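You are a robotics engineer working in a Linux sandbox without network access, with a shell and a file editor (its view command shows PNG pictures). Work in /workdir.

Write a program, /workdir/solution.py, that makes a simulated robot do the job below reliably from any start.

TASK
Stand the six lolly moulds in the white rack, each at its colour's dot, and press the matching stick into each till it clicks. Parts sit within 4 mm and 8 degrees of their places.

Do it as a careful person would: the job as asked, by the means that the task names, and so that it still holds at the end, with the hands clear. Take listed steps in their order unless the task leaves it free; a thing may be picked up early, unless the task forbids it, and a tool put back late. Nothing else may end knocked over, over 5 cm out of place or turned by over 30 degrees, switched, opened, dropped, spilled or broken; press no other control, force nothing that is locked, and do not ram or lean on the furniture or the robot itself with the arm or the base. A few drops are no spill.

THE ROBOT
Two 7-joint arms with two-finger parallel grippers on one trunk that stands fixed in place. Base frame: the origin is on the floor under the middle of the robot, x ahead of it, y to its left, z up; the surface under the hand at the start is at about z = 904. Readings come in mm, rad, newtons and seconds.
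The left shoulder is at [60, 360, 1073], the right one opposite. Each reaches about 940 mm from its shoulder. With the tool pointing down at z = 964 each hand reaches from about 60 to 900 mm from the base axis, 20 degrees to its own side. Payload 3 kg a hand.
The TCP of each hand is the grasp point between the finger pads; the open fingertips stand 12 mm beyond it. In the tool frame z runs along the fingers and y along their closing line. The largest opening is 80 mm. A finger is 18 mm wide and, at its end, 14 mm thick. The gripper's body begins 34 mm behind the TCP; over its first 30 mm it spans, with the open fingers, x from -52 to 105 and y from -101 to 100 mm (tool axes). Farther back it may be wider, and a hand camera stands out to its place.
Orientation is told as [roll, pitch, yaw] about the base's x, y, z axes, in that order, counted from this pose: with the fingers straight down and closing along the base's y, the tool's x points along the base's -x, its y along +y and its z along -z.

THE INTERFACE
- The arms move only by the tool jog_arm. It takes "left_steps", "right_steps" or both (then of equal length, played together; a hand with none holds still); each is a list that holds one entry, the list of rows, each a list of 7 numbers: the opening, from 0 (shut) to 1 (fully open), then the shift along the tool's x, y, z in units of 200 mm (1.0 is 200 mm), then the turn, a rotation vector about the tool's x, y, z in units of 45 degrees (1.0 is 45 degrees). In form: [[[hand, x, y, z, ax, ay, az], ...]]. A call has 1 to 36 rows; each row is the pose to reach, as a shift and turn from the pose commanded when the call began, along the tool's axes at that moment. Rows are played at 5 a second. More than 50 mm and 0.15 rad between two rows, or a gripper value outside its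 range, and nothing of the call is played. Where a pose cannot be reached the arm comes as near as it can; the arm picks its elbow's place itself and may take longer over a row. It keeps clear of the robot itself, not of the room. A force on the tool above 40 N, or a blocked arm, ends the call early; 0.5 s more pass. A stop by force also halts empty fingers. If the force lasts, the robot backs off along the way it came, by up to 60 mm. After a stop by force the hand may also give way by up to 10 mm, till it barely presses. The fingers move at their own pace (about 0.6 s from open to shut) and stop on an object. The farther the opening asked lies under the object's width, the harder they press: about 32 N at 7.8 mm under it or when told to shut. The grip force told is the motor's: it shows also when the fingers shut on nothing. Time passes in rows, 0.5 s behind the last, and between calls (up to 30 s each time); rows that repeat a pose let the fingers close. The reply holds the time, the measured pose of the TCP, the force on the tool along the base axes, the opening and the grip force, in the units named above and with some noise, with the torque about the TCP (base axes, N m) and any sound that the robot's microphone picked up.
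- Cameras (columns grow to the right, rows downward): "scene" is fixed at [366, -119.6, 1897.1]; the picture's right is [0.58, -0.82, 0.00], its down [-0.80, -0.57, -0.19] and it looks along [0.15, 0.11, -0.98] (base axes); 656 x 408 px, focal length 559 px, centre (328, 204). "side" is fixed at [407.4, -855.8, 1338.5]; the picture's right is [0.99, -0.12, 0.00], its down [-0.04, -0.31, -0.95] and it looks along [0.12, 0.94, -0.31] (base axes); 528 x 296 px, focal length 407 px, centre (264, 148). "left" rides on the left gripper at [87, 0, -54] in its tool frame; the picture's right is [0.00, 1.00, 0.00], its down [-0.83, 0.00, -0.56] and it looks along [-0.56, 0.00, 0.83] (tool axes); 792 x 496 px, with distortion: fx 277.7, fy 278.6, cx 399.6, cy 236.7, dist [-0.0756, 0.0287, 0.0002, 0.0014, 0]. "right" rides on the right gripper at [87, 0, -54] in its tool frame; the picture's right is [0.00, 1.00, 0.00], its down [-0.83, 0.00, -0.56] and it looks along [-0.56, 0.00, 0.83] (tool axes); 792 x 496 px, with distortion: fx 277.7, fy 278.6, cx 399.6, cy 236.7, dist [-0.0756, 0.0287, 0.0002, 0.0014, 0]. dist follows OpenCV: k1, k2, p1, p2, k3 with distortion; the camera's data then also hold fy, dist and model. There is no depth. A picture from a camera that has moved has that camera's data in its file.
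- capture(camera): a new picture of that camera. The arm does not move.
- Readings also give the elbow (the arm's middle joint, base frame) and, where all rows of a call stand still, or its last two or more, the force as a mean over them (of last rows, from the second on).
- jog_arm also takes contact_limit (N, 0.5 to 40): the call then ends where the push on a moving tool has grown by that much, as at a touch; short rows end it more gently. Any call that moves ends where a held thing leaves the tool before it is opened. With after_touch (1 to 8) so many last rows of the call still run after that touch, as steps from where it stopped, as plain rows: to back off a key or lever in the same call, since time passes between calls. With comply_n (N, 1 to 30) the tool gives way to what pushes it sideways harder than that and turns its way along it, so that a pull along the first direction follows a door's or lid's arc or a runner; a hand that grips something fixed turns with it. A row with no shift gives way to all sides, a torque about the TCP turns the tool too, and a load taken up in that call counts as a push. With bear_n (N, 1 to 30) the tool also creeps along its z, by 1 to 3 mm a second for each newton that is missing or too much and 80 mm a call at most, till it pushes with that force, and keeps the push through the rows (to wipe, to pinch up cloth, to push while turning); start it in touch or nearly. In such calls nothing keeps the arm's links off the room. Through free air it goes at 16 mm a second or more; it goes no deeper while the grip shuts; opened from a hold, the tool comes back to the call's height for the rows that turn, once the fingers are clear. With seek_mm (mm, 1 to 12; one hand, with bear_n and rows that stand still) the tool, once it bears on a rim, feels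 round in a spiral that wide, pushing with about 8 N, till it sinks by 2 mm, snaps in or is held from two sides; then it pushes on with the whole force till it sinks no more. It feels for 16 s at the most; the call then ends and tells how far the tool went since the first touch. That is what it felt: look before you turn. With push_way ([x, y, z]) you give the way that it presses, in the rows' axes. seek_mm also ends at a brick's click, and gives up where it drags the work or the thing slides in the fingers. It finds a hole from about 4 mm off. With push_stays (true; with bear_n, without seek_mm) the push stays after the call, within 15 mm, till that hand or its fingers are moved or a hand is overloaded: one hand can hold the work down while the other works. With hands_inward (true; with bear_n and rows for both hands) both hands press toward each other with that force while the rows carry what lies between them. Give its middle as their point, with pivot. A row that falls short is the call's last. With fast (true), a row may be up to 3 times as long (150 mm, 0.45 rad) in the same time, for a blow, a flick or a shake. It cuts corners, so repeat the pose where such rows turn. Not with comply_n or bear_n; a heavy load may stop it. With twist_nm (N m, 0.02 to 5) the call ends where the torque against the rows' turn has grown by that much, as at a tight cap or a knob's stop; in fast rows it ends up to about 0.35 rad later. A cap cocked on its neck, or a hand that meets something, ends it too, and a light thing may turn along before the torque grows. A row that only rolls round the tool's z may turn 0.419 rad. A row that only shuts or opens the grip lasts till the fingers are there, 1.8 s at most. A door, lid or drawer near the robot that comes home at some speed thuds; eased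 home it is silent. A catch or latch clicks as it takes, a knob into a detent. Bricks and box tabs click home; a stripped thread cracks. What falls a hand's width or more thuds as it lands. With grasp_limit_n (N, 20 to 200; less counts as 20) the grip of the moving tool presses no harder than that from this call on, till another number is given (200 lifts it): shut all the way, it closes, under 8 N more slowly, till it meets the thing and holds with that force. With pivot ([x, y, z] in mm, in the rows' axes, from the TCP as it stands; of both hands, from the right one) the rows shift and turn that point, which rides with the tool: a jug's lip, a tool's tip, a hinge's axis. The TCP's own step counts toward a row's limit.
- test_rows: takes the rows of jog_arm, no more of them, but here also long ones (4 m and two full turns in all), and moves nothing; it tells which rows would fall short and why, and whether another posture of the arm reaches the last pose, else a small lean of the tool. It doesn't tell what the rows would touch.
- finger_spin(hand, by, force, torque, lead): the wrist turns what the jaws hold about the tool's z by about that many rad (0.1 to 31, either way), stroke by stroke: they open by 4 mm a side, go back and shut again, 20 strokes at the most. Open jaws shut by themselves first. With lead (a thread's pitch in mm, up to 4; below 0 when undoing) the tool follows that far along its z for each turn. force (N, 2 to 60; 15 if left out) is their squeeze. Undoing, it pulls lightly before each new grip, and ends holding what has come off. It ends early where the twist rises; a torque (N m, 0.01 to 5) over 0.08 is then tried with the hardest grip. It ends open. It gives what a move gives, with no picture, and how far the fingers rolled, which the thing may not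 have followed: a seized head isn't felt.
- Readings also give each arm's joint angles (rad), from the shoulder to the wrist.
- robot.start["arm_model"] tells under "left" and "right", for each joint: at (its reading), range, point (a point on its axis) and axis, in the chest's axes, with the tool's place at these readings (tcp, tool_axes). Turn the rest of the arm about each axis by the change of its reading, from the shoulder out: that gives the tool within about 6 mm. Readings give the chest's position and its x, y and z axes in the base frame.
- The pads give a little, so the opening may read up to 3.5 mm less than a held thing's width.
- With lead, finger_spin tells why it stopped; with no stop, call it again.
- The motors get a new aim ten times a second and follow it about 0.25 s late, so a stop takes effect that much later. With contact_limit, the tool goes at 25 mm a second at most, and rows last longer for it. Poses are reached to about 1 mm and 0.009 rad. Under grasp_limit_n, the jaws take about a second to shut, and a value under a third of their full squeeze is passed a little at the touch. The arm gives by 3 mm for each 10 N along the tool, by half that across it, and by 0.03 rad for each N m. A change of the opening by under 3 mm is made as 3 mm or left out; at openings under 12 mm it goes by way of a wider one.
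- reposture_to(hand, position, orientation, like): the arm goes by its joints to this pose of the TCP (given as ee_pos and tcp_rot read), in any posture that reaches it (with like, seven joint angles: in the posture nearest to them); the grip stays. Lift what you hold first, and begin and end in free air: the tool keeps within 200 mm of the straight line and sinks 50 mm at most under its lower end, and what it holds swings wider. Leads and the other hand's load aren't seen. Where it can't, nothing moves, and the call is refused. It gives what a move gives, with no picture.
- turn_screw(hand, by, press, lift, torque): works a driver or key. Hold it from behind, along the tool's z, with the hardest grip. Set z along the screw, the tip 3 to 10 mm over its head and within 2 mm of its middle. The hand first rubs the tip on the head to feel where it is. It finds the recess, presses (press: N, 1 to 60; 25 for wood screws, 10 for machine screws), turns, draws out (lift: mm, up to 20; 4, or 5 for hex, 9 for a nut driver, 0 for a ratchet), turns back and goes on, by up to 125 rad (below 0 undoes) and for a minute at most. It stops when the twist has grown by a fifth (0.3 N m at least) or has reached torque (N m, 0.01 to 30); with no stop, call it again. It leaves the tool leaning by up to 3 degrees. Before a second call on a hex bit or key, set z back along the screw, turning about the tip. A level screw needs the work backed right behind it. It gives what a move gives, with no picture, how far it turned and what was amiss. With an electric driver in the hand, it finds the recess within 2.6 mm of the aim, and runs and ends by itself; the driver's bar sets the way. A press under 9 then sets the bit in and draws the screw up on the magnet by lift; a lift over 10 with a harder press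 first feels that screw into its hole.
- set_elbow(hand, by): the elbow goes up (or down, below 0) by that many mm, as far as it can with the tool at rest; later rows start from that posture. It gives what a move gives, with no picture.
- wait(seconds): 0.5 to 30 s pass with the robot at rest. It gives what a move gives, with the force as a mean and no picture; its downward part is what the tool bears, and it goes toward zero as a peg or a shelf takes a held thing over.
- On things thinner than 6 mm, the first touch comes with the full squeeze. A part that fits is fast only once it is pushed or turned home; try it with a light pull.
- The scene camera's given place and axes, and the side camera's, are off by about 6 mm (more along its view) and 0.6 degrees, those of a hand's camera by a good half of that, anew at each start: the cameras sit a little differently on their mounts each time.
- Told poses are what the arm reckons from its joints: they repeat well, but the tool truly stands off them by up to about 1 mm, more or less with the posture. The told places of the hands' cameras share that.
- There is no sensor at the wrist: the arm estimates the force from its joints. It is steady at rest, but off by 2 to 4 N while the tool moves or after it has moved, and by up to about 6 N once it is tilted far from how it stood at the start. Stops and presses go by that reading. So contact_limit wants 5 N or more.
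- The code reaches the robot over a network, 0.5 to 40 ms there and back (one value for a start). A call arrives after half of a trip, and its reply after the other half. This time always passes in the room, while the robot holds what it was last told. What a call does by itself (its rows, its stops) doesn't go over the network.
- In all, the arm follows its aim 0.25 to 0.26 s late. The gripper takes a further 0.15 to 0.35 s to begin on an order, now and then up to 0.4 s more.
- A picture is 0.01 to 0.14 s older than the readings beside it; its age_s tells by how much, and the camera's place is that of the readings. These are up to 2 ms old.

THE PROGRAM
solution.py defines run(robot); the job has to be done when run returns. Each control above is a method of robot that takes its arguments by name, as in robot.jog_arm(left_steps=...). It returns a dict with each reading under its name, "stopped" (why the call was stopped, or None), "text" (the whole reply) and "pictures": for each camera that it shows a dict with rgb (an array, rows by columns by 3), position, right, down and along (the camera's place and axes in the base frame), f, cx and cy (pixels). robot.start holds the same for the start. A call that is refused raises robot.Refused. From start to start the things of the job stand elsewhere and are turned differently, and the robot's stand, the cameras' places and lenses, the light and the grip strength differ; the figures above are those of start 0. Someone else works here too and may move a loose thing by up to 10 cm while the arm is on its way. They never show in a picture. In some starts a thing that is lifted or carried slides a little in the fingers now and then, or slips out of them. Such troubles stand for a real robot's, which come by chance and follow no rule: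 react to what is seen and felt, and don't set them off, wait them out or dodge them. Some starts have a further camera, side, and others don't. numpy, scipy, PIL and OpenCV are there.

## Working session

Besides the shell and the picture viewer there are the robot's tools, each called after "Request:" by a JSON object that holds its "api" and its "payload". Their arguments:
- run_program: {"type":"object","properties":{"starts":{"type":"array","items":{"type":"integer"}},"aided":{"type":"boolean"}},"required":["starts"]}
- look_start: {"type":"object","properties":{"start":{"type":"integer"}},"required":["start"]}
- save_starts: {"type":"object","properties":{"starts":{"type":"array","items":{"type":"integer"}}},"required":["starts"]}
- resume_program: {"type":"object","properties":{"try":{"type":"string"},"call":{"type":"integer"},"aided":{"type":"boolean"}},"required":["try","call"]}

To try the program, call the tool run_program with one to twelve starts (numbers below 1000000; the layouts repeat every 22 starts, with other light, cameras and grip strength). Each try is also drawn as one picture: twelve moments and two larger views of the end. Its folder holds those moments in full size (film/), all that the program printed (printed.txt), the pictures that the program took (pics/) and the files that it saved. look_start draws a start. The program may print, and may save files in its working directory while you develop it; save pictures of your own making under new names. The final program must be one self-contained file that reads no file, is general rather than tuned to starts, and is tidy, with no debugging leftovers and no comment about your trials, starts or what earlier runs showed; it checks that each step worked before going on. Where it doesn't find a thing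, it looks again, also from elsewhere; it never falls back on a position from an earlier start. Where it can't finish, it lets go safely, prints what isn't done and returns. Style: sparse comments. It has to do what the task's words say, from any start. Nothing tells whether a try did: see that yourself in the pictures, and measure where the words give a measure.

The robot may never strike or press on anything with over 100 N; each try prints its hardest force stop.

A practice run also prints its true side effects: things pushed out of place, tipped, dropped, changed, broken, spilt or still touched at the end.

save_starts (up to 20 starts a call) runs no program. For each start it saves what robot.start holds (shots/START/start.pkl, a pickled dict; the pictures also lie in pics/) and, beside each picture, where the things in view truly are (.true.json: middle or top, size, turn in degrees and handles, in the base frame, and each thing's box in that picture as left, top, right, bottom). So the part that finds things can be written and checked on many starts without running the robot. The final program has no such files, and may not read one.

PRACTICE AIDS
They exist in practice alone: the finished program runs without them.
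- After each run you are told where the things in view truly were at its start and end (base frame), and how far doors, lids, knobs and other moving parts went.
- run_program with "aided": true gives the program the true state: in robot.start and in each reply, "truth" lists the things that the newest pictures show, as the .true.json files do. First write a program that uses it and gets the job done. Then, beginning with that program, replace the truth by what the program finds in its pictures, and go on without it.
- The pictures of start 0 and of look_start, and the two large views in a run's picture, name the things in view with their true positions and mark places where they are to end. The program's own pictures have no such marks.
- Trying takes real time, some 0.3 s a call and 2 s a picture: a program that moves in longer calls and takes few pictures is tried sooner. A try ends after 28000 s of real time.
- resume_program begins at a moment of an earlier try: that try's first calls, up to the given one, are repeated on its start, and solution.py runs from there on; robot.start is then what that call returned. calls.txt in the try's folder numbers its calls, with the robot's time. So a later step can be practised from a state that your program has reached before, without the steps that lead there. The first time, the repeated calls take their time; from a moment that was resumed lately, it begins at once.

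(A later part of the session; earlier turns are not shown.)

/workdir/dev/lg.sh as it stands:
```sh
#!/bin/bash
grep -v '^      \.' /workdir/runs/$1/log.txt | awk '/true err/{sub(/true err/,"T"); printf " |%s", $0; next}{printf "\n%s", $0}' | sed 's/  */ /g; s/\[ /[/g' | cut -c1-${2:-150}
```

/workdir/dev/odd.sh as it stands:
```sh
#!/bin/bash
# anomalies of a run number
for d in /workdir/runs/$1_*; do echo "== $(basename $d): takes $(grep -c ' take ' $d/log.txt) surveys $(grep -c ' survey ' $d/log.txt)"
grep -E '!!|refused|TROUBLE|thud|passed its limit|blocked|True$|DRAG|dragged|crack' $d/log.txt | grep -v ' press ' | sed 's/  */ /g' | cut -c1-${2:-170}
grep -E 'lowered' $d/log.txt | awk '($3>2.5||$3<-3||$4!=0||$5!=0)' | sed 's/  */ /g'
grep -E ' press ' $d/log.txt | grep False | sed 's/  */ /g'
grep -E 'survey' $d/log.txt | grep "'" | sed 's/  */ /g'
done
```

Request:
{"api": "run_program", "payload": {"starts": [60,61,62,64,65,79], "aided": true}}

```text
start 60: the program ran to its end; ended at 907 s after 372 calls; force stops 0; side effects: none; picture: runs/026_start60/film.png
truly, at the start (base frame, mm): red lolly mould middle [763.0, -22.0, 954.0], turned -90.0 degrees; orange lolly mould middle [763.0, -130.0, 954.0], turned -90.0 degrees; yellow lolly mould middle [759.0, 213.0, 947.0], turned 90.0 degrees; green lolly mould middle [763.0, -76.0, 954.0], turned -90.0 degrees; blue lolly mould middle [763.0, 32.0, 954.0], turned -90.0 degrees; purple lolly mould middle [859.0, 91.0, 914.0], turned -87.0 degrees; red lolly stick middle [573.0, -74.0, 929.0], turned 13.0 degrees; orange lolly stick middle [423.0, 228.0, 919.0], turned 59.0 degrees; yellow lolly stick middle [577.0, -206.0, 923.0], turned -163.0 degrees; green lolly stick middle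 [534.0, 86.0, 965.0], turned -90.0 degrees; blue lolly stick middle [581.0, 7.0, 929.0], turned 13.0 degrees; purple lolly stick middle [534.0, 32.0, 965.0], turned -90.0 degrees; toaster lever middle [661.0, 330.0, 1030.0], slid to -0.0 (shut 0.0, open 76.0); toaster middle [692.0, 330.0, 999.0], turned -90.0 degrees; toaster browning dial middle [552.0, 300.0, 942.0], turned to 100.0 degrees (shut 0.0, open 250.0); toaster cancel button middle [555.0, 360.0, 942.0], slid to -0.0 (shut 0.0, open 2.0)
truly, at the end (base frame, mm): red lolly mould middle [652.0, 139.0, 961.0], turned 90.0 degrees; orange lolly mould middle [652.0, 85.0, 961.0], turned -89.0 degrees; yellow lolly mould middle [652.0, 31.0, 961.0], turned 90.0 degrees; green lolly mould middle [654.0, -21.0, 961.0], turned 91.0 degrees; blue lolly mould middle [653.0, -77.0, 961.0], turned -91.0 degrees; purple lolly mould middle [654.0, -129.0, 961.0], turned -89.0 degrees; red lolly stick middle [652.0, 139.0, 998.0], turned 91.0 degrees; orange lolly stick middle [652.0, 86.0, 998.0], turned -89.0 degrees; yellow lolly stick middle [652.0, 31.0, 998.0], turned -90.0 degrees; green lolly stick middle [654.0, -22.0, 998.0], turned -90.0 degrees; blue lolly stick middle [648.0, -75.0, 1005.0], turned 89.0 degrees; purple lolly stick middle [654.0, -129.0, 998.0], turned -89.0 degrees; kitchen scale tare button middle [519.0, -376.0, 923.0], slid to -0.0 (shut 0.0, open 2.0); mug middle [555.0, -500.0, 951.0], turned -110.0 degrees; toaster cancel button middle [555.0, 360.0, 942.0], slid to -0.0 (shut 0.0, open 2.0); toaster browning dial middle [552.0, 300.0, 942.0], turned to 100.0 degrees (shut 0.0, open 250.0)
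truly, parts that move: toaster lever slides from 0 (shut) to 76 (open) mm: -0 at the start, -0 to -0 on the way, -0 at the end; toaster browning dial turns from 0 (shut) to 250 (open) degrees: 100 at the start, 100 to 100 on the way, 100 at the end; toaster cancel button slides from 0 (shut) to 2 (open) mm: -0 at the start, -0 to -0 on the way, -0 at the end; dial turns from 0 (shut) to 355 (open) degrees: 0 at the start, 0 to 0 on the way, 0 at the end; kitchen scale tare button slides from 0 (shut) to 2 (open) mm: -0 at the start, -0 to -0 on the way, -0 at the end; kettle switch turns from 0 (shut) to 14 (open) degrees: 0 at the start, 0 to 0 on the way, 0 at the end
557 TROUBLE the right hand did not arrive: stopped in row 8 (right hand): the held thing left the tool; the commanded pose is now the measured one
All six moulds stand in the rack with their sticks in.
sim 907 real 1596 cpu 292

start 61: the program ran to its end; ended at 554 s after 252 calls; force stops 0; side effects: none; picture: runs/026_start61/film.png
truly, at the start (base frame, mm): red lolly mould middle [763.0, -22.0, 954.0], turned -90.0 degrees; orange lolly mould middle [771.0, -207.0, 944.0], turned 148.0 degrees; yellow lolly mould middle [833.0, 178.0, 914.0], turned 98.0 degrees; green lolly mould middle [763.0, -76.0, 954.0], turned -90.0 degrees; blue lolly mould middle [763.0, 32.0, 954.0], turned -90.0 degrees; purple lolly mould middle [719.0, 47.0, 954.0], turned -92.0 degrees; red lolly stick middle [534.0, -76.0, 965.0], turned -90.0 degrees; orange lolly stick middle [627.0, 221.0, 919.0], turned 71.0 degrees; yellow lolly stick middle [494.0, -177.0, 951.0], turned -106.0 degrees; green lolly stick middle [379.0, 212.0, 919.0], turned 85.0 degrees; blue lolly stick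 middle [534.0, -22.0, 965.0], turned -90.0 degrees; purple lolly stick middle [534.0, 32.0, 965.0], turned -90.0 degrees; kitchen scale middle [610.0, -330.0, 913.0], turned -96.0 degrees; kitchen scale tare button middle [519.0, -376.0, 923.0], slid to -0.0 (shut 0.0, open 2.0); mug middle [555.0, -500.0, 951.0], turned -110.0 degrees; measuring jug middle [795.0, -370.0, 976.0], turned 90.0 degrees
truly, at the end (base frame, mm): red lolly mould middle [653.0, 141.0, 961.0], turned -90.0 degrees; orange lolly mould middle [655.0, 87.0, 961.0], turned -90.0 degrees; yellow lolly mould middle [653.0, 33.0, 961.0], turned 90.0 degrees; green lolly mould middle [654.0, -21.0, 961.0], turned 90.0 degrees; blue lolly mould middle [654.0, -75.0, 961.0], turned -90.0 degrees; purple lolly mould middle [654.0, -129.0, 961.0], turned 90.0 degrees; red lolly stick middle [653.0, 141.0, 999.0], turned -90.0 degrees; orange lolly stick middle [655.0, 86.0, 998.0], turned 90.0 degrees; yellow lolly stick middle [653.0, 32.0, 999.0], turned -90.0 degrees; green lolly stick middle [654.0, -20.0, 998.0], turned 90.0 degrees; blue lolly stick middle [654.0, -75.0, 999.0], turned -90.0 degrees; purple lolly stick middle [654.0, -128.0, 998.0], turned -89.0 degrees; kitchen scale tare button middle [519.0, -376.0, 923.0], slid to -0.0 (shut 0.0, open 2.0); mug middle [555.0, -500.0, 951.0], turned -110.0 degrees; toaster cancel button middle [555.0, 360.0, 942.0], slid to -0.0 (shut 0.0, open 2.0); toaster browning dial middle [552.0, 300.0, 942.0], turned to 100.0 degrees (shut 0.0, open 250.0)
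truly, parts that move: kitchen scale tare button slides from 0 (shut) to 2 (open) mm: -0 at the start, -0 to -0 on the way, -0 at the end; toaster browning dial turns from 0 (shut) to 250 (open) degrees: 100 at the start, 100 to 100 on the way, 100 at the end; toaster lever slides from 0 (shut) to 76 (open) mm: -0 at the start, -0 to -0 on the way, -0 at the end; dial turns from 0 (shut) to 355 (open) degrees: 0 at the start, 0 to 0 on the way, 0 at the end; toaster cancel button slides from 0 (shut) to 2 (open) mm: -0 at the start, -0 to -0 on the way, -0 at the end; kettle lid turns from 0 (shut) to 82 (open) degrees: -0 at the start, -0 to -0 on the way, -0 at the end
All six moulds stand in the rack with their sticks in.
sim 554 real 997 cpu 114

start 62: the program ran to its end; ended at 519 s after 266 calls; force stops 0; side effects: none; picture: runs/026_start62/film.png
truly, at the start (base frame, mm): red lolly mould middle [763.0, -122.0, 954.0], turned -90.0 degrees; orange lolly mould middle [673.0, -293.0, 944.0], turned -179.0 degrees; yellow lolly mould middle [763.0, 40.0, 954.0], turned -90.0 degrees; green lolly mould middle [763.0, -176.0, 954.0], turned -90.0 degrees; blue lolly mould middle [763.0, -68.0, 954.0], turned -90.0 degrees; purple lolly mould middle [763.0, -14.0, 954.0], turned -90.0 degrees; red lolly stick middle [580.0, -174.0, 929.0], turned -162.0 degrees; orange lolly stick middle [522.0, 101.0, 951.0], turned -141.0 degrees; yellow lolly stick middle [534.0, -230.0, 965.0], turned -90.0 degrees; green lolly stick middle [534.0, -14.0, 965.0], turned -90.0 degrees; blue lolly stick middle [534.0, -122.0, 965.0], turned -90.0 degrees; purple lolly stick middle [534.0, -68.0, 965.0], turned -90.0 degrees; toaster lever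 middle [661.0, 230.0, 1030.0], slid to -0.0 (shut 0.0, open 76.0); toaster browning dial middle [552.0, 200.0, 942.0], turned to 100.0 degrees (shut 0.0, open 250.0); toaster cancel button middle [555.0, 260.0, 942.0], slid to -0.0 (shut 0.0, open 2.0); toaster middle [692.0, 230.0, 999.0], turned -90.0 degrees
truly, at the end (base frame, mm): red lolly mould middle [654.0, 41.0, 961.0], turned -90.0 degrees; orange lolly mould middle [653.0, -15.0, 961.0], turned -90.0 degrees; yellow lolly mould middle [653.0, -68.0, 961.0], turned -90.0 degrees; green lolly mould middle [652.0, -122.0, 961.0], turned 90.0 degrees; blue lolly mould middle [652.0, -175.0, 961.0], turned -90.0 degrees; purple lolly mould middle [653.0, -230.0, 961.0], turned -91.0 degrees; red lolly stick middle [654.0, 42.0, 998.0], turned 90.0 degrees; orange lolly stick middle [653.0, -14.0, 998.0], turned -90.0 degrees; yellow lolly stick middle [653.0, -69.0, 998.0], turned -90.0 degrees; green lolly stick middle [652.0, -122.0, 998.0], turned -90.0 degrees; blue lolly stick middle [652.0, -176.0, 998.0], turned -91.0 degrees; purple lolly stick middle [653.0, -230.0, 998.0], turned -90.0 degrees; kitchen scale tare button middle [519.0, -476.0, 923.0], slid to -0.0 (shut 0.0, open 2.0); kettle switch middle [574.0, 452.0, 942.0], turned to 0.0 degrees (shut 0.0, open 14.0); kettle lid middle [671.0, 504.0, 1119.0], turned to -0.0 degrees (shut 0.0, open 82.0); mug middle [555.0, -600.0, 951.0], turned -110.0 degrees
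truly, parts that move: toaster lever slides from 0 (shut) to 76 (open) mm: -0 at the start, -0 to -0 on the way, -0 at the end; toaster browning dial turns from 0 (shut) to 250 (open) degrees: 100 at the start, 100 to 100 on the way, 100 at the end; toaster cancel button slides from 0 (shut) to 2 (open) mm: -0 at the start, -0 to -0 on the way, -0 at the end; kitchen scale tare button slides from 0 (shut) to 2 (open) mm: -0 at the start, -0 to -0 on the way, -0 at the end; kettle switch turns from 0 (shut) to 14 (open) degrees: 0 at the start, 0 to 0 on the way, 0 at the end; kettle lid turns from 0 (shut) to 82 (open) degrees: -0 at the start, -0 to -0 on the way, -0 at the end; dial turns from 0 (shut) to 355 (open) degrees: 0 at the start, 0 to 0 on the way, 0 at the end
196 TROUBLE there is no free way with the yellow mould
All six moulds stand in the rack with their sticks in.
sim 519 real 903 cpu 82

start 64: the program ran to its end; ended at 510 s after 246 calls; force stops 0; side effects: none; picture: runs/026_start64/film.png
truly, at the start (base frame, mm): red lolly mould middle [763.0, -72.0, 954.0], turned -90.0 degrees; orange lolly mould middle [775.0, -290.0, 914.0], turned 169.0 degrees; yellow lolly mould middle [763.0, 90.0, 954.0], turned -90.0 degrees; green lolly mould middle [729.0, -160.0, 954.0], turned -83.0 degrees; blue lolly mould middle [763.0, -18.0, 954.0], turned -90.0 degrees; purple lolly mould middle [763.0, 36.0, 954.0], turned -90.0 degrees; red lolly stick middle [534.0, -126.0, 965.0], turned -90.0 degrees; orange lolly stick middle [500.0, 95.0, 951.0], turned 87.0 degrees; yellow lolly stick middle [460.0, -345.0, 927.0], turned 70.0 degrees; green lolly stick middle [534.0, 36.0, 965.0], turned -90.0 degrees; blue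 lolly stick middle [339.0, -16.0, 919.0], turned 48.0 degrees; purple lolly stick middle [586.0, -44.0, 929.0], turned -12.0 degrees; toaster lever middle [661.0, 280.0, 1030.0], slid to -0.0 (shut 0.0, open 76.0); toaster middle [692.0, 280.0, 999.0], turned -90.0 degrees; toaster browning dial middle [552.0, 250.0, 942.0], turned to 100.0 degrees (shut 0.0, open 250.0); kitchen scale middle [610.0, -380.0, 913.0], turned -96.0 degrees
truly, at the end (base frame, mm): red lolly mould middle [656.0, 88.0, 961.0], turned -91.0 degrees; orange lolly mould middle [655.0, 35.0, 961.0], turned -90.0 degrees; yellow lolly mould middle [655.0, -18.0, 961.0], turned -90.0 degrees; green lolly mould middle [655.0, -74.0, 961.0], turned -91.0 degrees; blue lolly mould middle [654.0, -127.0, 961.0], turned -90.0 degrees; purple lolly mould middle [654.0, -181.0, 961.0], turned -91.0 degrees; red lolly stick middle [656.0, 88.0, 998.0], turned -91.0 degrees; orange lolly stick middle [655.0, 34.0, 998.0], turned 90.0 degrees; yellow lolly stick middle [655.0, -19.0, 998.0], turned -90.0 degrees; green lolly stick middle [654.0, -73.0, 999.0], turned -91.0 degrees; blue lolly stick middle [654.0, -127.0, 998.0], turned 90.0 degrees; purple lolly stick middle [654.0, -181.0, 998.0], turned 90.0 degrees; kitchen scale tare button middle [519.0, -426.0, 923.0], slid to -0.0 (shut 0.0, open 2.0); mug middle [555.0, -550.0, 951.0], turned -110.0 degrees; kettle switch middle [573.0, 503.0, 942.0], turned to 0.0 degrees (shut 0.0, open 14.0); toaster cancel button middle [555.0, 310.0, 942.0], slid to -0.0 (shut 0.0, open 2.0)
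truly, parts that move: toaster lever slides from 0 (shut) to 76 (open) mm: -0 at the start, -0 to -0 on the way, -0 at the end; toaster browning dial turns from 0 (shut) to 250 (open) degrees: 100 at the start, 100 to 100 on the way, 100 at the end; toaster cancel button slides from 0 (shut) to 2 (open) mm: -0 at the start, -0 to -0 on the way, -0 at the end; dial turns from 0 (shut) to 355 (open) degrees: 0 at the start, 0 to 0 on the way, 0 at the end; kitchen scale tare button slides from 0 (shut) to 2 (open) mm: -0 at the start, -0 to -0 on the way, -0 at the end; kettle switch turns from 0 (shut) to 14 (open) degrees: 0 at the start, 0 to 0 on the way, 0 at the end
All six moulds stand in the rack with their sticks in.
sim 510 real 931 cpu 102

start 65: the program ran to its end; ended at 619 s after 296 calls; force stops 0; side effects: none; picture: runs/026_start65/film.png
truly, at the start (base frame, mm): red lolly mould middle [713.0, -72.0, 954.0], turned -90.0 degrees; orange lolly mould middle [699.0, -291.0, 914.0], turned -175.0 degrees; yellow lolly mould middle [754.0, 51.0, 944.0], turned -108.0 degrees; green lolly mould middle [713.0, -126.0, 954.0], turned -90.0 degrees; blue lolly mould middle [713.0, -18.0, 954.0], turned -90.0 degrees; purple lolly mould middle [713.0, 36.0, 954.0], turned -90.0 degrees; red lolly stick middle [484.0, -126.0, 965.0], turned -90.0 degrees; orange lolly stick middle [379.0, 260.0, 927.0], turned -42.0 degrees; yellow lolly stick middle [272.0, -220.0, 927.0], turned -156.0 degrees; green lolly stick middle [484.0, 36.0, 965.0], turned -90.0 degrees; blue lolly stick middle [484.0, -72.0, 965.0], turned -90.0 degrees; purple lolly stick middle [484.0, -18.0, 965.0], turned -90.0 degrees; toaster lever middle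 [611.0, 280.0, 1030.0], slid to -0.0 (shut 0.0, open 76.0); toaster browning dial middle [502.0, 250.0, 942.0], turned to 100.0 degrees (shut 0.0, open 250.0); toaster middle [642.0, 280.0, 999.0], turned -90.0 degrees; toaster cancel button middle [505.0, 310.0, 942.0], slid to -0.0 (shut 0.0, open 2.0)
truly, at the end (base frame, mm): red lolly mould middle [605.0, 91.0, 961.0], turned -91.0 degrees; orange lolly mould middle [603.0, 36.0, 961.0], turned -90.0 degrees; yellow lolly mould middle [605.0, -19.0, 961.0], turned 89.0 degrees; green lolly mould middle [604.0, -72.0, 961.0], turned 90.0 degrees; blue lolly mould middle [604.0, -126.0, 961.0], turned -90.0 degrees; purple lolly mould middle [604.0, -179.0, 961.0], turned -90.0 degrees; red lolly stick middle [605.0, 91.0, 998.0], turned -90.0 degrees; orange lolly stick middle [603.0, 35.0, 998.0], turned 90.0 degrees; yellow lolly stick middle [605.0, -18.0, 998.0], turned -91.0 degrees; green lolly stick middle [604.0, -72.0, 998.0], turned -90.0 degrees; blue lolly stick middle [604.0, -127.0, 998.0], turned -89.0 degrees; purple lolly stick middle [604.0, -178.0, 998.0], turned -90.0 degrees; kitchen scale tare button middle [469.0, -426.0, 923.0], slid to -0.0 (shut 0.0, open 2.0); mug middle [505.0, -550.0, 951.0], turned -110.0 degrees; kettle lid middle [621.0, 555.0, 1119.0], turned to -0.0 degrees (shut 0.0, open 82.0); kettle switch middle [523.0, 503.0, 942.0], turned to 0.0 degrees (shut 0.0, open 14.0)
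truly, parts that move: toaster lever slides from 0 (shut) to 76 (open) mm: -0 at the start, -0 to -0 on the way, -0 at the end; toaster browning dial turns from 0 (shut) to 250 (open) degrees: 100 at the start, 100 to 100 on the way, 100 at the end; toaster cancel button slides from 0 (shut) to 2 (open) mm: -0 at the start, -0 to -0 on the way, -0 at the end; dial turns from 0 (shut) to 355 (open) degrees: 0 at the start, 0 to 0 on the way, 0 at the end; kitchen scale tare button slides from 0 (shut) to 2 (open) mm: -0 at the start, -0 to -0 on the way, -0 at the end; kettle lid turns from 0 (shut) to 82 (open) degrees: -0 at the start, -0 to -0 on the way, -0 at the end; kettle switch turns from 0 (shut) to 14 (open) degrees: 0 at the start, 0 to 0 on the way, 0 at the end
485 TROUBLE the left hand did not arrive: stopped in row 9 (left hand): the held thing left the tool; the commanded pose is now the measured one
All six moulds stand in the rack with their sticks in.
sim 618 real 1068 cpu 125

start 79: the program ran to its end; ended at 473 s after 228 calls; force stops 0; side effects: none; picture: runs/026_start79/film.png
truly, at the start (base frame, mm): red lolly mould middle [763.0, -22.0, 954.0], turned -90.0 degrees; orange lolly mould middle [763.0, -130.0, 954.0], turned -90.0 degrees; yellow lolly mould middle [758.0, 215.0, 947.0], turned 38.0 degrees; green lolly mould middle [763.0, -76.0, 954.0], turned -90.0 degrees; blue lolly mould middle [763.0, 32.0, 954.0], turned -90.0 degrees; purple lolly mould middle [763.0, 86.0, 954.0], turned -90.0 degrees; red lolly stick middle [534.0, -76.0, 965.0], turned -90.0 degrees; orange lolly stick middle [534.0, 140.0, 965.0], turned -90.0 degrees; yellow lolly stick middle [534.0, -130.0, 965.0], turned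 -90.0 degrees; green lolly stick middle [534.0, 86.0, 965.0], turned -90.0 degrees; blue lolly stick middle [534.0, -22.0, 965.0], turned -90.0 degrees; purple lolly stick middle [534.0, 32.0, 965.0], turned -90.0 degrees; toaster lever middle [661.0, 330.0, 1030.0], slid to -0.0 (shut 0.0, open 76.0); toaster middle [692.0, 330.0, 999.0], turned -90.0 degrees; toaster browning dial middle [552.0, 300.0, 942.0], turned to 100.0 degrees (shut 0.0, open 250.0); toaster cancel button middle [555.0, 360.0, 942.0], slid to -0.0 (shut 0.0, open 2.0)
truly, at the end (base frame, mm): red lolly mould middle [653.0, 139.0, 961.0], turned 90.0 degrees; orange lolly mould middle [653.0, 85.0, 961.0], turned -90.0 degrees; yellow lolly mould middle [654.0, 31.0, 961.0], turned 90.0 degrees; green lolly mould middle [655.0, -24.0, 961.0], turned 90.0 degrees; blue lolly mould middle [654.0, -76.0, 961.0], turned -90.0 degrees; purple lolly mould middle [653.0, -130.0, 961.0], turned -90.0 degrees; red lolly stick middle [653.0, 139.0, 999.0], turned -90.0 degrees; orange lolly stick middle [653.0, 86.0, 999.0], turned -90.0 degrees; yellow lolly stick middle [654.0, 31.0, 998.0], turned -90.0 degrees; green lolly stick middle [655.0, -23.0, 998.0], turned -90.0 degrees; blue lolly stick middle [654.0, -77.0, 998.0], turned -90.0 degrees; purple lolly stick middle [653.0, -131.0, 999.0], turned -90.0 degrees; kitchen scale tare button middle [519.0, -376.0, 923.0], slid to -0.0 (shut 0.0, open 2.0); mug middle [555.0, -500.0, 951.0], turned -110.0 degrees; toaster cancel button middle [555.0, 360.0, 942.0], slid to -0.0 (shut 0.0, open 2.0); toaster browning dial middle [552.0, 300.0, 942.0], turned to 100.0 degrees (shut 0.0, open 250.0)
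truly, parts that move: toaster lever slides from 0 (shut) to 76 (open) mm: -0 at the start, -0 to -0 on the way, -0 at the end; toaster browning dial turns from 0 (shut) to 250 (open) degrees: 100 at the start, 100 to 100 on the way, 100 at the end; toaster cancel button slides from 0 (shut) to 2 (open) mm: -0 at the start, -0 to -0 on the way, -0 at the end; dial turns from 0 (shut) to 355 (open) degrees: 0 at the start, 0 to 0 on the way, 0 at the end; kitchen scale tare button slides from 0 (shut) to 2 (open) mm: -0 at the start, -0 to -0 on the way, -0 at the end; kettle switch turns from 0 (shut) to 14 (open) degrees: 0 at the start, 0 to 0 on the way, 0 at the end
All six moulds stand in the rack with their sticks in.
sim 473 real 894 cpu 109
```

```bash
cd /workdir && ls && bash dev/odd.sh 026 2>&1 | head -60; bash dev/lg.sh 026_start60 220 | grep -n 'blue' | head -40
```

```text
dev
pics
runs
shots
solution.py
src
start0
v
== 026_start60: takes 24 surveys 3
557 TROUBLE the right hand did not arrive: stopped in row 8 (right hand): the held thing left the tool; the commanded pose is now the measured one
686 refused inf 0.0
723 refused inf 0.0
723 refused inf 0.0
778 press 4.5 [-6.1, 0.4, 27.1] False
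780 press -2.5 [-5.4, 4.5, 39.3] False
797 press 0.6 [-0.3, 0.6, 7.8] False
799 press 0.6 [-0.8, 0.3, 2.0] False
858 press -1.8 [-2.3, 3.3, 8.5] False
== 026_start61: takes 16 surveys 2
== 026_start62: takes 15 surveys 3
196 TROUBLE there is no free way with the yellow mould
== 026_start64: takes 16 surveys 2
== 026_start65: takes 18 surveys 3
485 TROUBLE the left hand did not arrive: stopped in row 9 (left hand): the held thing left the tool; the commanded pose is now the measured one
== 026_start79: takes 14 surveys 2
341 press 1.4 [-0.3, 0.4, 7.1] False
7:30 pressing? blue stick 12.8 12.1
8:69 take blue mould left cost 0.3 tilt 15 yaw -90 [0. 0. 30.] w 23.0 op 35
108:594 pressing? blue stick 12.6 11.9
116:669 take blue stick left cost 14.8 tilt 10 yaw 1 [0.5 20.6 5.3] w 3.9 op 23
123:693 take blue stick left cost 7.2 tilt 3 yaw -160 [0. 7. 27.] w 18.0 op 30
137:734 take blue stick right cost 7.2 tilt 3 yaw 30 [0. 7. 27.] w 18.0 op 30
143:755 take blue stick right cost 3.6 tilt 27 yaw 10 [0. 7. 27.] w 18.0 op 30
151:788 take blue stick right cost 0.0 tilt 0 yaw 90 [0. 0. 36.] w 12.0 op 24
153:792 take blue stick right cost 0.0 tilt 0 yaw 94 [0. 0. 36.] w 12.0 op 24
```

```bash
cd /workdir && wc -l src/* && cat src/g_job.py
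```

```text
   97 src/a_core.py
  214 src/b_shapes.py
  293 src/c_view.py
  262 src/c_wparts.py
  101 src/d_arm.py
  177 src/e_motion.py
  207 src/f_plan.py
  391 src/g_job.py
   45 src/z_debug.py
 1787 total
# ---------------------------------------------------------------- the job

SURVEY = np.array([(60, 148, 212, 0, 0, -1.57), (95, 90, 205, 0, 0, 0),
                   (-25, 105, 215, 0, 0, 0.95), (-190, 130, 250, 0, 0.3, 0)])
UNSEEN = boxes((-380, 260, -340, 340, 0, 150))
ROUNDS, TRIES = 40, 14
# Where a part's foot may be instead (mm across and along the fingers' closing line), likeliest first.
FEELS = ((0, 0), (-3.5, 0), (3.5, 0), (0, 2.5), (0, -2.5), (-7, 0), (7, 0))
Load = collections.namedtuple('Load', 'part hand hold width')


def other(hand):
    return HANDS[hand == 'left']


def carried(load, margin=0.0):
    return gripper(load.width) + load.part.shape.solids.at(inv(load.hold)).grown(margin)


class Job:
    def __init__(self, robot):
        self.body, self.scene, self.load = Body(robot), None, None

    def planner(self, scene=None):
        return Planner(scene or self.scene, self.body.arms, self.body.random)

    def world(self, hand, without=None):
        robot = self.body.solids(other(hand)) + self.body.arms[hand].keep_off
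        return robot + self.scene.surfaces() + self.scene.obstacles(without)

    @contextlib.contextmanager
    def risking(self, tool):
        """If this goes wrong, later plans shun the tool pose."""
        self.scene.snags.append(tool)
        yield
        self.scene.snags.pop()

    def go(self, hand, poses, solids, world, speed=1.0, opening=None):
        """Move to the first pose, if there is a free way and the arm can go on through the others."""
        arm = self.body.arms[hand]
        self.body.straighten(hand, solids, world)
        way = self.body.route(hand, self.body.joints(hand), poses[0], solids, world)
        if way is None:
            return False
        joints, strain = arm.track(way[1], poses[None])
        if not np.isfinite(strain).all() or arm.solids(joints).clearance(world, 0).min() < -5:
            note(self, '  refused', strain.max(), arm.solids(joints).clearance(world, 0).min())  #D
            return False
        self.body.follow(hand, way[0], speed, opening)
        return True

    def park(self, hand):
        home = self.body.arms[hand].home
        if apart(self.body.tool(hand), home)[0] > 20 and not self.go(hand, home[None], gripper(80), self.world(hand), opening=80):
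            raise Trouble('the %s hand has no free way back' % hand)

    # ---- looking

    def find_kitchen(self):
        body = self.body
        rack = find_rack([body.view(name, picture) for name, picture in body.state['pictures'].items()])
        crowd = boxes((420, 1000, -900, 900, 0, COUNTER_HEIGHT + 225), (620, 1000, -900, 900, COUNTER_HEIGHT + 500, 3000))
        for hand, offset in itertools.product(HANDS * 2, ((130, -330), (130, -500), (0, 0))):
            if rack is None:
                goal = shifted(body.arms[hand].home, (offset[0], offset[1] * body.arms[hand].side, 0))
                self.go(hand, goal[None], gripper(80), crowd + body.solids(other(hand)))
                rack = find_rack([body.look(hand), body.look('scene')])
        self.scene = None if rack is None else Scene(rack)

    def look_round(self, hand, spots):
        """Pictures from above the counter, each taken as near its spot as the arm gets."""
        arm, views = self.body.arms[hand], []
        world = self.world(hand)
        if gripper(80).at(self.body.tool(hand)).clearance(UNSEEN.at(self.scene.kitchen), 9) > 8:
            world = world + UNSEEN.at(self.scene.kitchen)
        for spot in spots:
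            T = self.scene.kitchen @ from_swing(spot * np.tile((1, arm.side), 3))
            goals = shifted(T, np.outer(np.arange(0, 200, 15), unit((arm.points[0] - T[:3, 3]) * (1, 1, 0))))
            joints, strain = arm.reach(goals, arm.rest)
            room = np.minimum(gripper(80).at(goals).clearance(world, 20), arm.solids(joints).clearance(world, 20))
            if any(self.go(hand, goal[None], gripper(80), world, opening=80) for goal in goals[(strain < 0.8) & (room > 8)][:2]):
                views.append(self.body.look(hand))
        return views

    def survey(self):
        """Look at everything with both hands, and bring the scene up to date."""
        scene, first = self.scene, self.scene.slots is None
        spots = SURVEY + (not first) * self.body.random.uniform(-1, 1, SURVEY.shape) * (25, 20, 0, 0, 0, 0.2)
        self.park('right')
        views = self.look_round('left', spots)
        self.park('left')
        views.append(self.body.look('scene'))
        views += self.look_round('right', spots[::-1])
        if first:
            scene.study_rack(views)
        elif not scene.follow_rack(views):
            rack = find_rack(views)
            if rack is None or not scene.follow_rack(views, rack, (12, 8, 5, 3, 1.5, 1)):
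                raise Trouble('the rack is not to be seen')
        if scene.slots is None:
            raise Trouble('the dots cannot be told apart')
        scene.locate(views)
        for part in scene.parts:
            part.tries += 3 * (part.T is None)
        note(self, 'survey', scene.rack[:3, 3], [p.name for p in scene.parts if p.T is None])  #D
        keep(self, 'survey', views)  #D

    def check(self, part, view):
        """See that the rack and the other parts are still where they were."""
        scene = self.scene
        keep(self, 'check', [view], part, part.T)  #D
        if not scene.follow_rack([view]):
            raise Trouble('the rack has moved')
        for neighbour in scene.parts:
            if neighbour is not part and neighbour.T is not None and not neighbour.doubted and scene.missing(neighbour, [view]):
                neighbour.doubted = True
                raise Trouble('the %s has moved' % neighbour.name)

    def look_at_load(self, play=0.0):
        """Correct the hold by a picture; `play` (rad) is how far the part may have turned as the fingers shut."""
        part, hand, hold, _ = self.load
        view = self.body.look(hand)
        fit = self.scene.in_hand(part, view.tool @ inv(hold), view, play)
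        note(self, '  hand %.2f %d' % fit[1:], offset(inv(hold), inv(view.tool) @ fit.T))  #D
        keep(self, 'hand', [view], part, fit.T)  #D
        if fit.agreement < (0.3 if part.tries < 2 else 0.2):
            raise Trouble('the %s does not show in the hand' % part.name)
        self.load, part.T = self.load._replace(hold=inv(fit.T) @ view.tool), fit.T
        try:
            self.check(part, view)
        finally:
            part.T = None

    # ---- handling

    def approach(self, part, picks):
        """Bring a hand over the part for the best pick that it can get to."""
        for pick in picks[:10]:
            hand = pick.hand
            self.park(other(hand))
            world = self.world(hand)
            height = clear_height(pick.tool, pick.slant, gripper(pick.opening), world)
            way = withdrawn(pick.tool, np.array([height, 14, 0]), pick.slant)
            self.scene.snags.append(pick.tool)
            if self.go(hand, way, gripper(pick.opening) + fingers(self.body.gap(hand)), world, opening=pick.opening):
                self.scene.snags.pop()
                note(self, 'take', part.name, hand, 'cost %.1f' % pick.cost, desc(pick.tool), *((pick.hold[:3, 3], 'w', pick.width) if isinstance(pick, Pick) else ('DRAG', pick.shift)), 'op %.0f' % pick.opening)  #D
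                return pick
        raise Trouble('there is no free way to the %s' % part.name)

    def sight(self, part, picks):
        """Approach and look closely; gives the corrected pick if the part lies much as expected."""
        pick, planned = self.approach(part, picks), part.T
        view = self.body.look(pick.hand)
        fit = self.scene.measure(part, view)
        note(self, '  hover %.2f %d' % fit[1:], offset(part.T, fit.T))  #D
        keep(self, 'hover', [view], part, fit.T)  #D
        if fit.agreement > (0.35 if part.tries < 2 else 0.2):
            part.T = fit.T
        elif fit.seen > 25:
            raise Trouble('the %s is not where it was' % part.name)
        self.check(part, view)
        distance, angle = apart(planned, part.T)
        return pick._replace(tool=part.T @ inv(planned) @ pick.tool) if distance < 5 and angle < 0.1 else None

    def drag(self, part, drags):
        """Draw a part that the fingers can't get round into the open."""
        part.tries += 1 if drags else 4
        body, drag = self.body, self.sight(part, drags)
        if drag is None:
            return
        hand, steps = drag.hand, int(norm(drag.shift) // 40) + 1
        self.scene.snags.append(drag.tool)
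        if body.descend(hand, raised(drag.tool, -6), 5, drag.slant) > 11:
            raise Trouble('the fingers met something on the way to the %s' % part.name)
        for _ in range(steps):
            body.aims[hand] = tool = body.tool(hand)
            if body.play(hand, shifted(tool, np.linspace(0, drag.shift / steps, 9)), bear_n=6, push_way=list(-tool[2, :3])):
                break
            part.T = shifted(part.T, drag.shift / steps)
            note(self, '  dragged', body.tool(hand)[:3, 3], body.state[hand + '_wrist_force'])  #D
            keep(self, 'drag', [body.look(hand)], part, part.T)  #D
            if body.tool(hand)[2, 3] < drag.tool[2, 3] - 7:
                break
        body.aims[hand] = body.tool(hand)
        body.rise(hand, clear_height(body.aims[hand], drag.slant, gripper(0), self.world(hand)), drag.slant)

    def take(self, part, picks):
        body, scene = self.body, self.scene
        pick = self.sight(part, picks) or self.sight(part, self.planner().picks(part, 30))
        if pick is None:
            raise Trouble('the %s is hard to make out' % part.name)
        hand, tool, sunk = pick.hand, pick.tool, part.shape is STICK and scene.in_place(part, 3)
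        with self.risking(tool):
            if body.descend(hand, tool, 8, pick.slant) > 4:
                raise Trouble('the fingers met something on the way to the %s' % part.name)
            if body.state['stopped']:
                body.aims[hand] = raised(body.tool(hand), 1)
            body.grip(hand, 0)
            note(self, '  gap', body.gap(hand))  #D
            if body.gap(hand) < max(1.5, pick.width - 8):
                raise Trouble('the fingers missed the %s' % part.name)
            if scene.socketed(part) and not sunk and body.creep(hand, raised(tool, 20)[None], 7) < -5:
                body.play(hand, tool[None])
                raise Trouble('the %s jams' % part.name)
        steady = apart(part.T @ pick.hold, tool)[1] < 0.02 and part.shape.ups(part.T)[:, 2].max() > np.cos(0.06)
        seat = raised(tool, (scene.goal(part) - part.T)[2, 3])
        self.load, part.T = Load(part, hand, pick.hold, pick.width), None
        part.clicked = sunk and self.press(hand, seat) < 3
        if part.clicked:
            return self.let_go(scene.goal(part))
        body.rise(hand, clear_height(body.aims[hand], pick.slant, carried(self.load, 4), self.world(hand)), pick.slant)
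        self.look_at_load(0.0 if steady else 0.08)

    def bring(self, to_goal):
        """Carry the load to above a place for it; gives the part's pose at that place and whether it is its goal."""
        (part, hand, hold, _), solids = self.load, carried(self.load, 4)
        world, puts = self.world(hand), self.planner().puts(*self.load, to_goal)[:12]
        for from_higher in (False, True):
            if from_higher:
                self.go(hand, raised(self.body.aims[hand], 130)[None], solids, world, 0.7)
            for put in puts:
                heights = np.array([clear_height(put.tool, 0, solids, world), 14, 0])
                if self.go(hand, raised(put.tool, heights), solids, world, 0.7):
                    note(self, '  put', 'goal' if put.final else 'stop', 'cost %.1f' % put.cost, desc(put.tool), (put.tool @ inv(hold))[:3, 3], from_higher)  #D
                    return put.tool @ inv(hold), put.final
        part.detours.append(hold)
        raise Trouble('there is no free way with the %s' % part.name)

    def press(self, hand, seat):
        """Push down to the seat and a little beyond, until it clicks; gives the height left to go."""
        self.body.clicked = False
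        for heights, force in (((19, 14, 10, 7, 4, 2, 0, -2, -4), 28), ((-5, -6.5, -8, -10, -12, -14, -16), 20)):
            heights = np.minimum(heights, (self.body.aims[hand] - seat)[2, 3])
            self.body.creep(hand, raised(seat, np.unique(heights)[::-1]), force)
            left = (self.body.tool(hand) - seat)[2, 3]
            note(self, '  press %.1f' % left, self.body.state[hand + '_wrist_force'], self.body.clicked)  #D
            if self.body.clicked or self.body.state['stopped']:
                break
        return left

    def insert(self, place):
        """Put the load into its slot or its mould, feeling for the opening if it lands on the rim."""
        body, (part, hand, hold, _) = self.body, self.load
        lever, hop = hold[2, 3] - part.shape.corners[:, 2].min(), 0
        for across, along in FEELS:
            seat = place @ hold @ pose((0, along, 0), turn(-across / lever * EY))
            if part.shape is MOULD:
                left, hop = body.descend(hand, raised(seat, -12), 7, hop=hop) - 12, 5
                note(self, '  lowered %.1f' % left, across, along, body.state[hand + '_wrist_force'])  #D
                if left < 20:
                    return left > -9
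            elif body.descend(hand, raised(seat, 25), 8, hop=hop) > 3:
                hop = 5
            else:
                left, hop = self.press(hand, seat), 20
                if body.clicked or left < 3:
                    return body.clicked or left > -9
        return False

    def let_go(self, place):
        body, (part, hand, hold, width) = self.body, self.load
        if body.push(hand) > 6:
            body.play(hand, raised(body.tool(hand), 0.5)[None])
        body.grip(hand, max(width, body.gap(hand)) + SPARE)
        self.load, part.T = None, place
        body.rise(hand, clear_height(body.aims[hand], 0, gripper(body.opening[hand]), self.world(hand)), speed=0.5)
        part.clicked |= part.shape is STICK and body.clicked and self.scene.in_place(part)

    def put(self, to_goal):
        body, scene, (part, hand) = self.body, self.scene, self.load[:2]
        for attempt in range(4):
            place, final = self.bring(to_goal)
            rack, planned = scene.rack, self.load.hold
            self.look_at_load()
            distance, angle = apart(planned, self.load.hold)
            if (distance > 5 or angle > 0.12) and attempt < 3:
                continue
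            above = body.aims[hand][2, 3]
            if final:
                place = scene.rack @ inv(rack) @ place
                to_goal = down = self.insert(place)
                scene.snags += [place @ self.load.hold] * (not down)
            else:
                down = body.descend(hand, raised(place @ self.load.hold, -4), 7) < 14
            if down:
                part.detours += [self.load.hold] * (not final)
                return self.let_go(place)
            body.rise(hand, above - body.aims[hand][2, 3])
        raise Trouble('the %s would not go down' % part.name)

    def ready(self, part):
        """Moulds come first; a stick's turn comes when no mould is left to try."""
        return part.shape is MOULD or (self.scene.in_place(self.scene.partner(part))
                                       and not any(p.shape is MOULD for p in self.waiting(lost=True)))

    def waiting(self, lost=False):
        return [part for part in self.scene.parts
                if not self.scene.done(part) and part.tries < TRIES and (lost or part.T is not None)]

    def advance(self, part, picks):
        """Take the part to its goal, or to the free counter if its turn has not come."""
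        while picks and part.tries < TRIES:
            part.tries += 1
            self.take(part, picks)
            if self.load:
                self.put(self.ready(part))
            picks = self.ready(part) and not self.scene.in_place(part) and self.planner().picks(part, 10)

    def prospects(self, part):
        """The picks for a part now, and those once the others are in the rack."""
        later = copy.deepcopy(self.scene, {id(thing): thing for thing in (MOULD, STICK, part)})
        for p in later.parts:
            if p is not part and (p.shape is MOULD or part.shape is STICK):
                p.T = later.goal(p)
        planner = self.planner(later)
        picks, planner.scene = planner.picks(part, 20), self.scene
        return planner.picks(part, 20), picks

    def easiest(self):
        planner, parts = self.planner(), list(filter(self.ready, self.waiting()))
        for effort, some, most in ((0, [p for p in parts if p.T[2, 2] > 0.97], 6), (5, parts, 18), (40, parts, np.inf)):
            picks, part = min(((planner.picks(part, effort), part) for part in some),
                              key=lambda option: cheapest(option[0]), default=([], None))
            if cheapest(picks) < most:
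                return part, picks
        return None

    def work(self):
        """First clear away what the filled rack would shut in; then go from the easiest part to the hardest."""
        for part in self.waiting():
            if part.T[2, 2] < 0.97 and apply(inv(self.scene.rack), part.T[:3, 3])[0] > -165:
                now, later = self.prospects(part)
                note(self, 'pressing?', part.name, '%.1f %.1f' % (cheapest(now), cheapest(later)))  #D
                drags = not now and not later and part.tries < 5 and self.planner().drags(part)
                if drags:
                    return self.drag(part, drags)
                if cheapest(now) + 2 < cheapest(later):
                    self.advance(part, now)
        for part, picks in iter(self.easiest, None):
            self.advance(part, picks)
        for part in filter(self.ready, self.waiting()):
            self.drag(part, self.planner().drags(part))

    def holding(self, hand):
        if self.load and self.load.hand == hand:
            self.body.grip(hand, 0)
            return self.body.gap(hand) > 1.5
        return False

    def recover(self):
        """Get the hands empty and clear of everything."""
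        body = self.body
        for hand in HANDS:
            if self.holding(hand):
                with contextlib.suppress(Trouble):
                    body.rise(hand, clear_height(body.aims[hand], 0, carried(self.load, 4), self.world(hand)))
                    self.bring(False)
            if self.holding(hand):
                body.descend(hand, raised(body.aims[hand], COUNTER_HEIGHT - body.aims[hand][2, 3]), 7)
                self.let_go(None)
            elif gripper(body.gap(hand)).at(body.aims[hand]).clearance(self.world(hand), 20) < 15:
                body.grip(hand, max(body.opening[hand], body.gap(hand) + 6))
                body.rise(hand, clear_height(body.aims[hand], 1, gripper(body.opening[hand]), self.world(hand)), 1)
        self.load = None


def run(robot):
    job, troubled = Job(robot), False
    job.find_kitchen()
    if job.scene is None:
        return print('Not done: the rack was not found.')
    for _ in range(ROUNDS):
        try:
            if troubled:
                job.recover()
            troubled = False
            job.survey()
            if not job.waiting(lost=True):
                break
            job.work()
        except Trouble as trouble:
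            troubled = True
            note(job, 'TROUBLE', trouble)  #D
            if DEBUG_STOP(job): break  #D
    for hand in HANDS:
        with contextlib.suppress(Trouble):
            job.park(hand)
    undone = [part.name for part in job.scene.parts if not job.scene.done(part)]
    print('Not done: %s.' % ', '.join(undone) if undone else 'All six moulds stand in the rack with their sticks in.')
    finish(job)  #D
```

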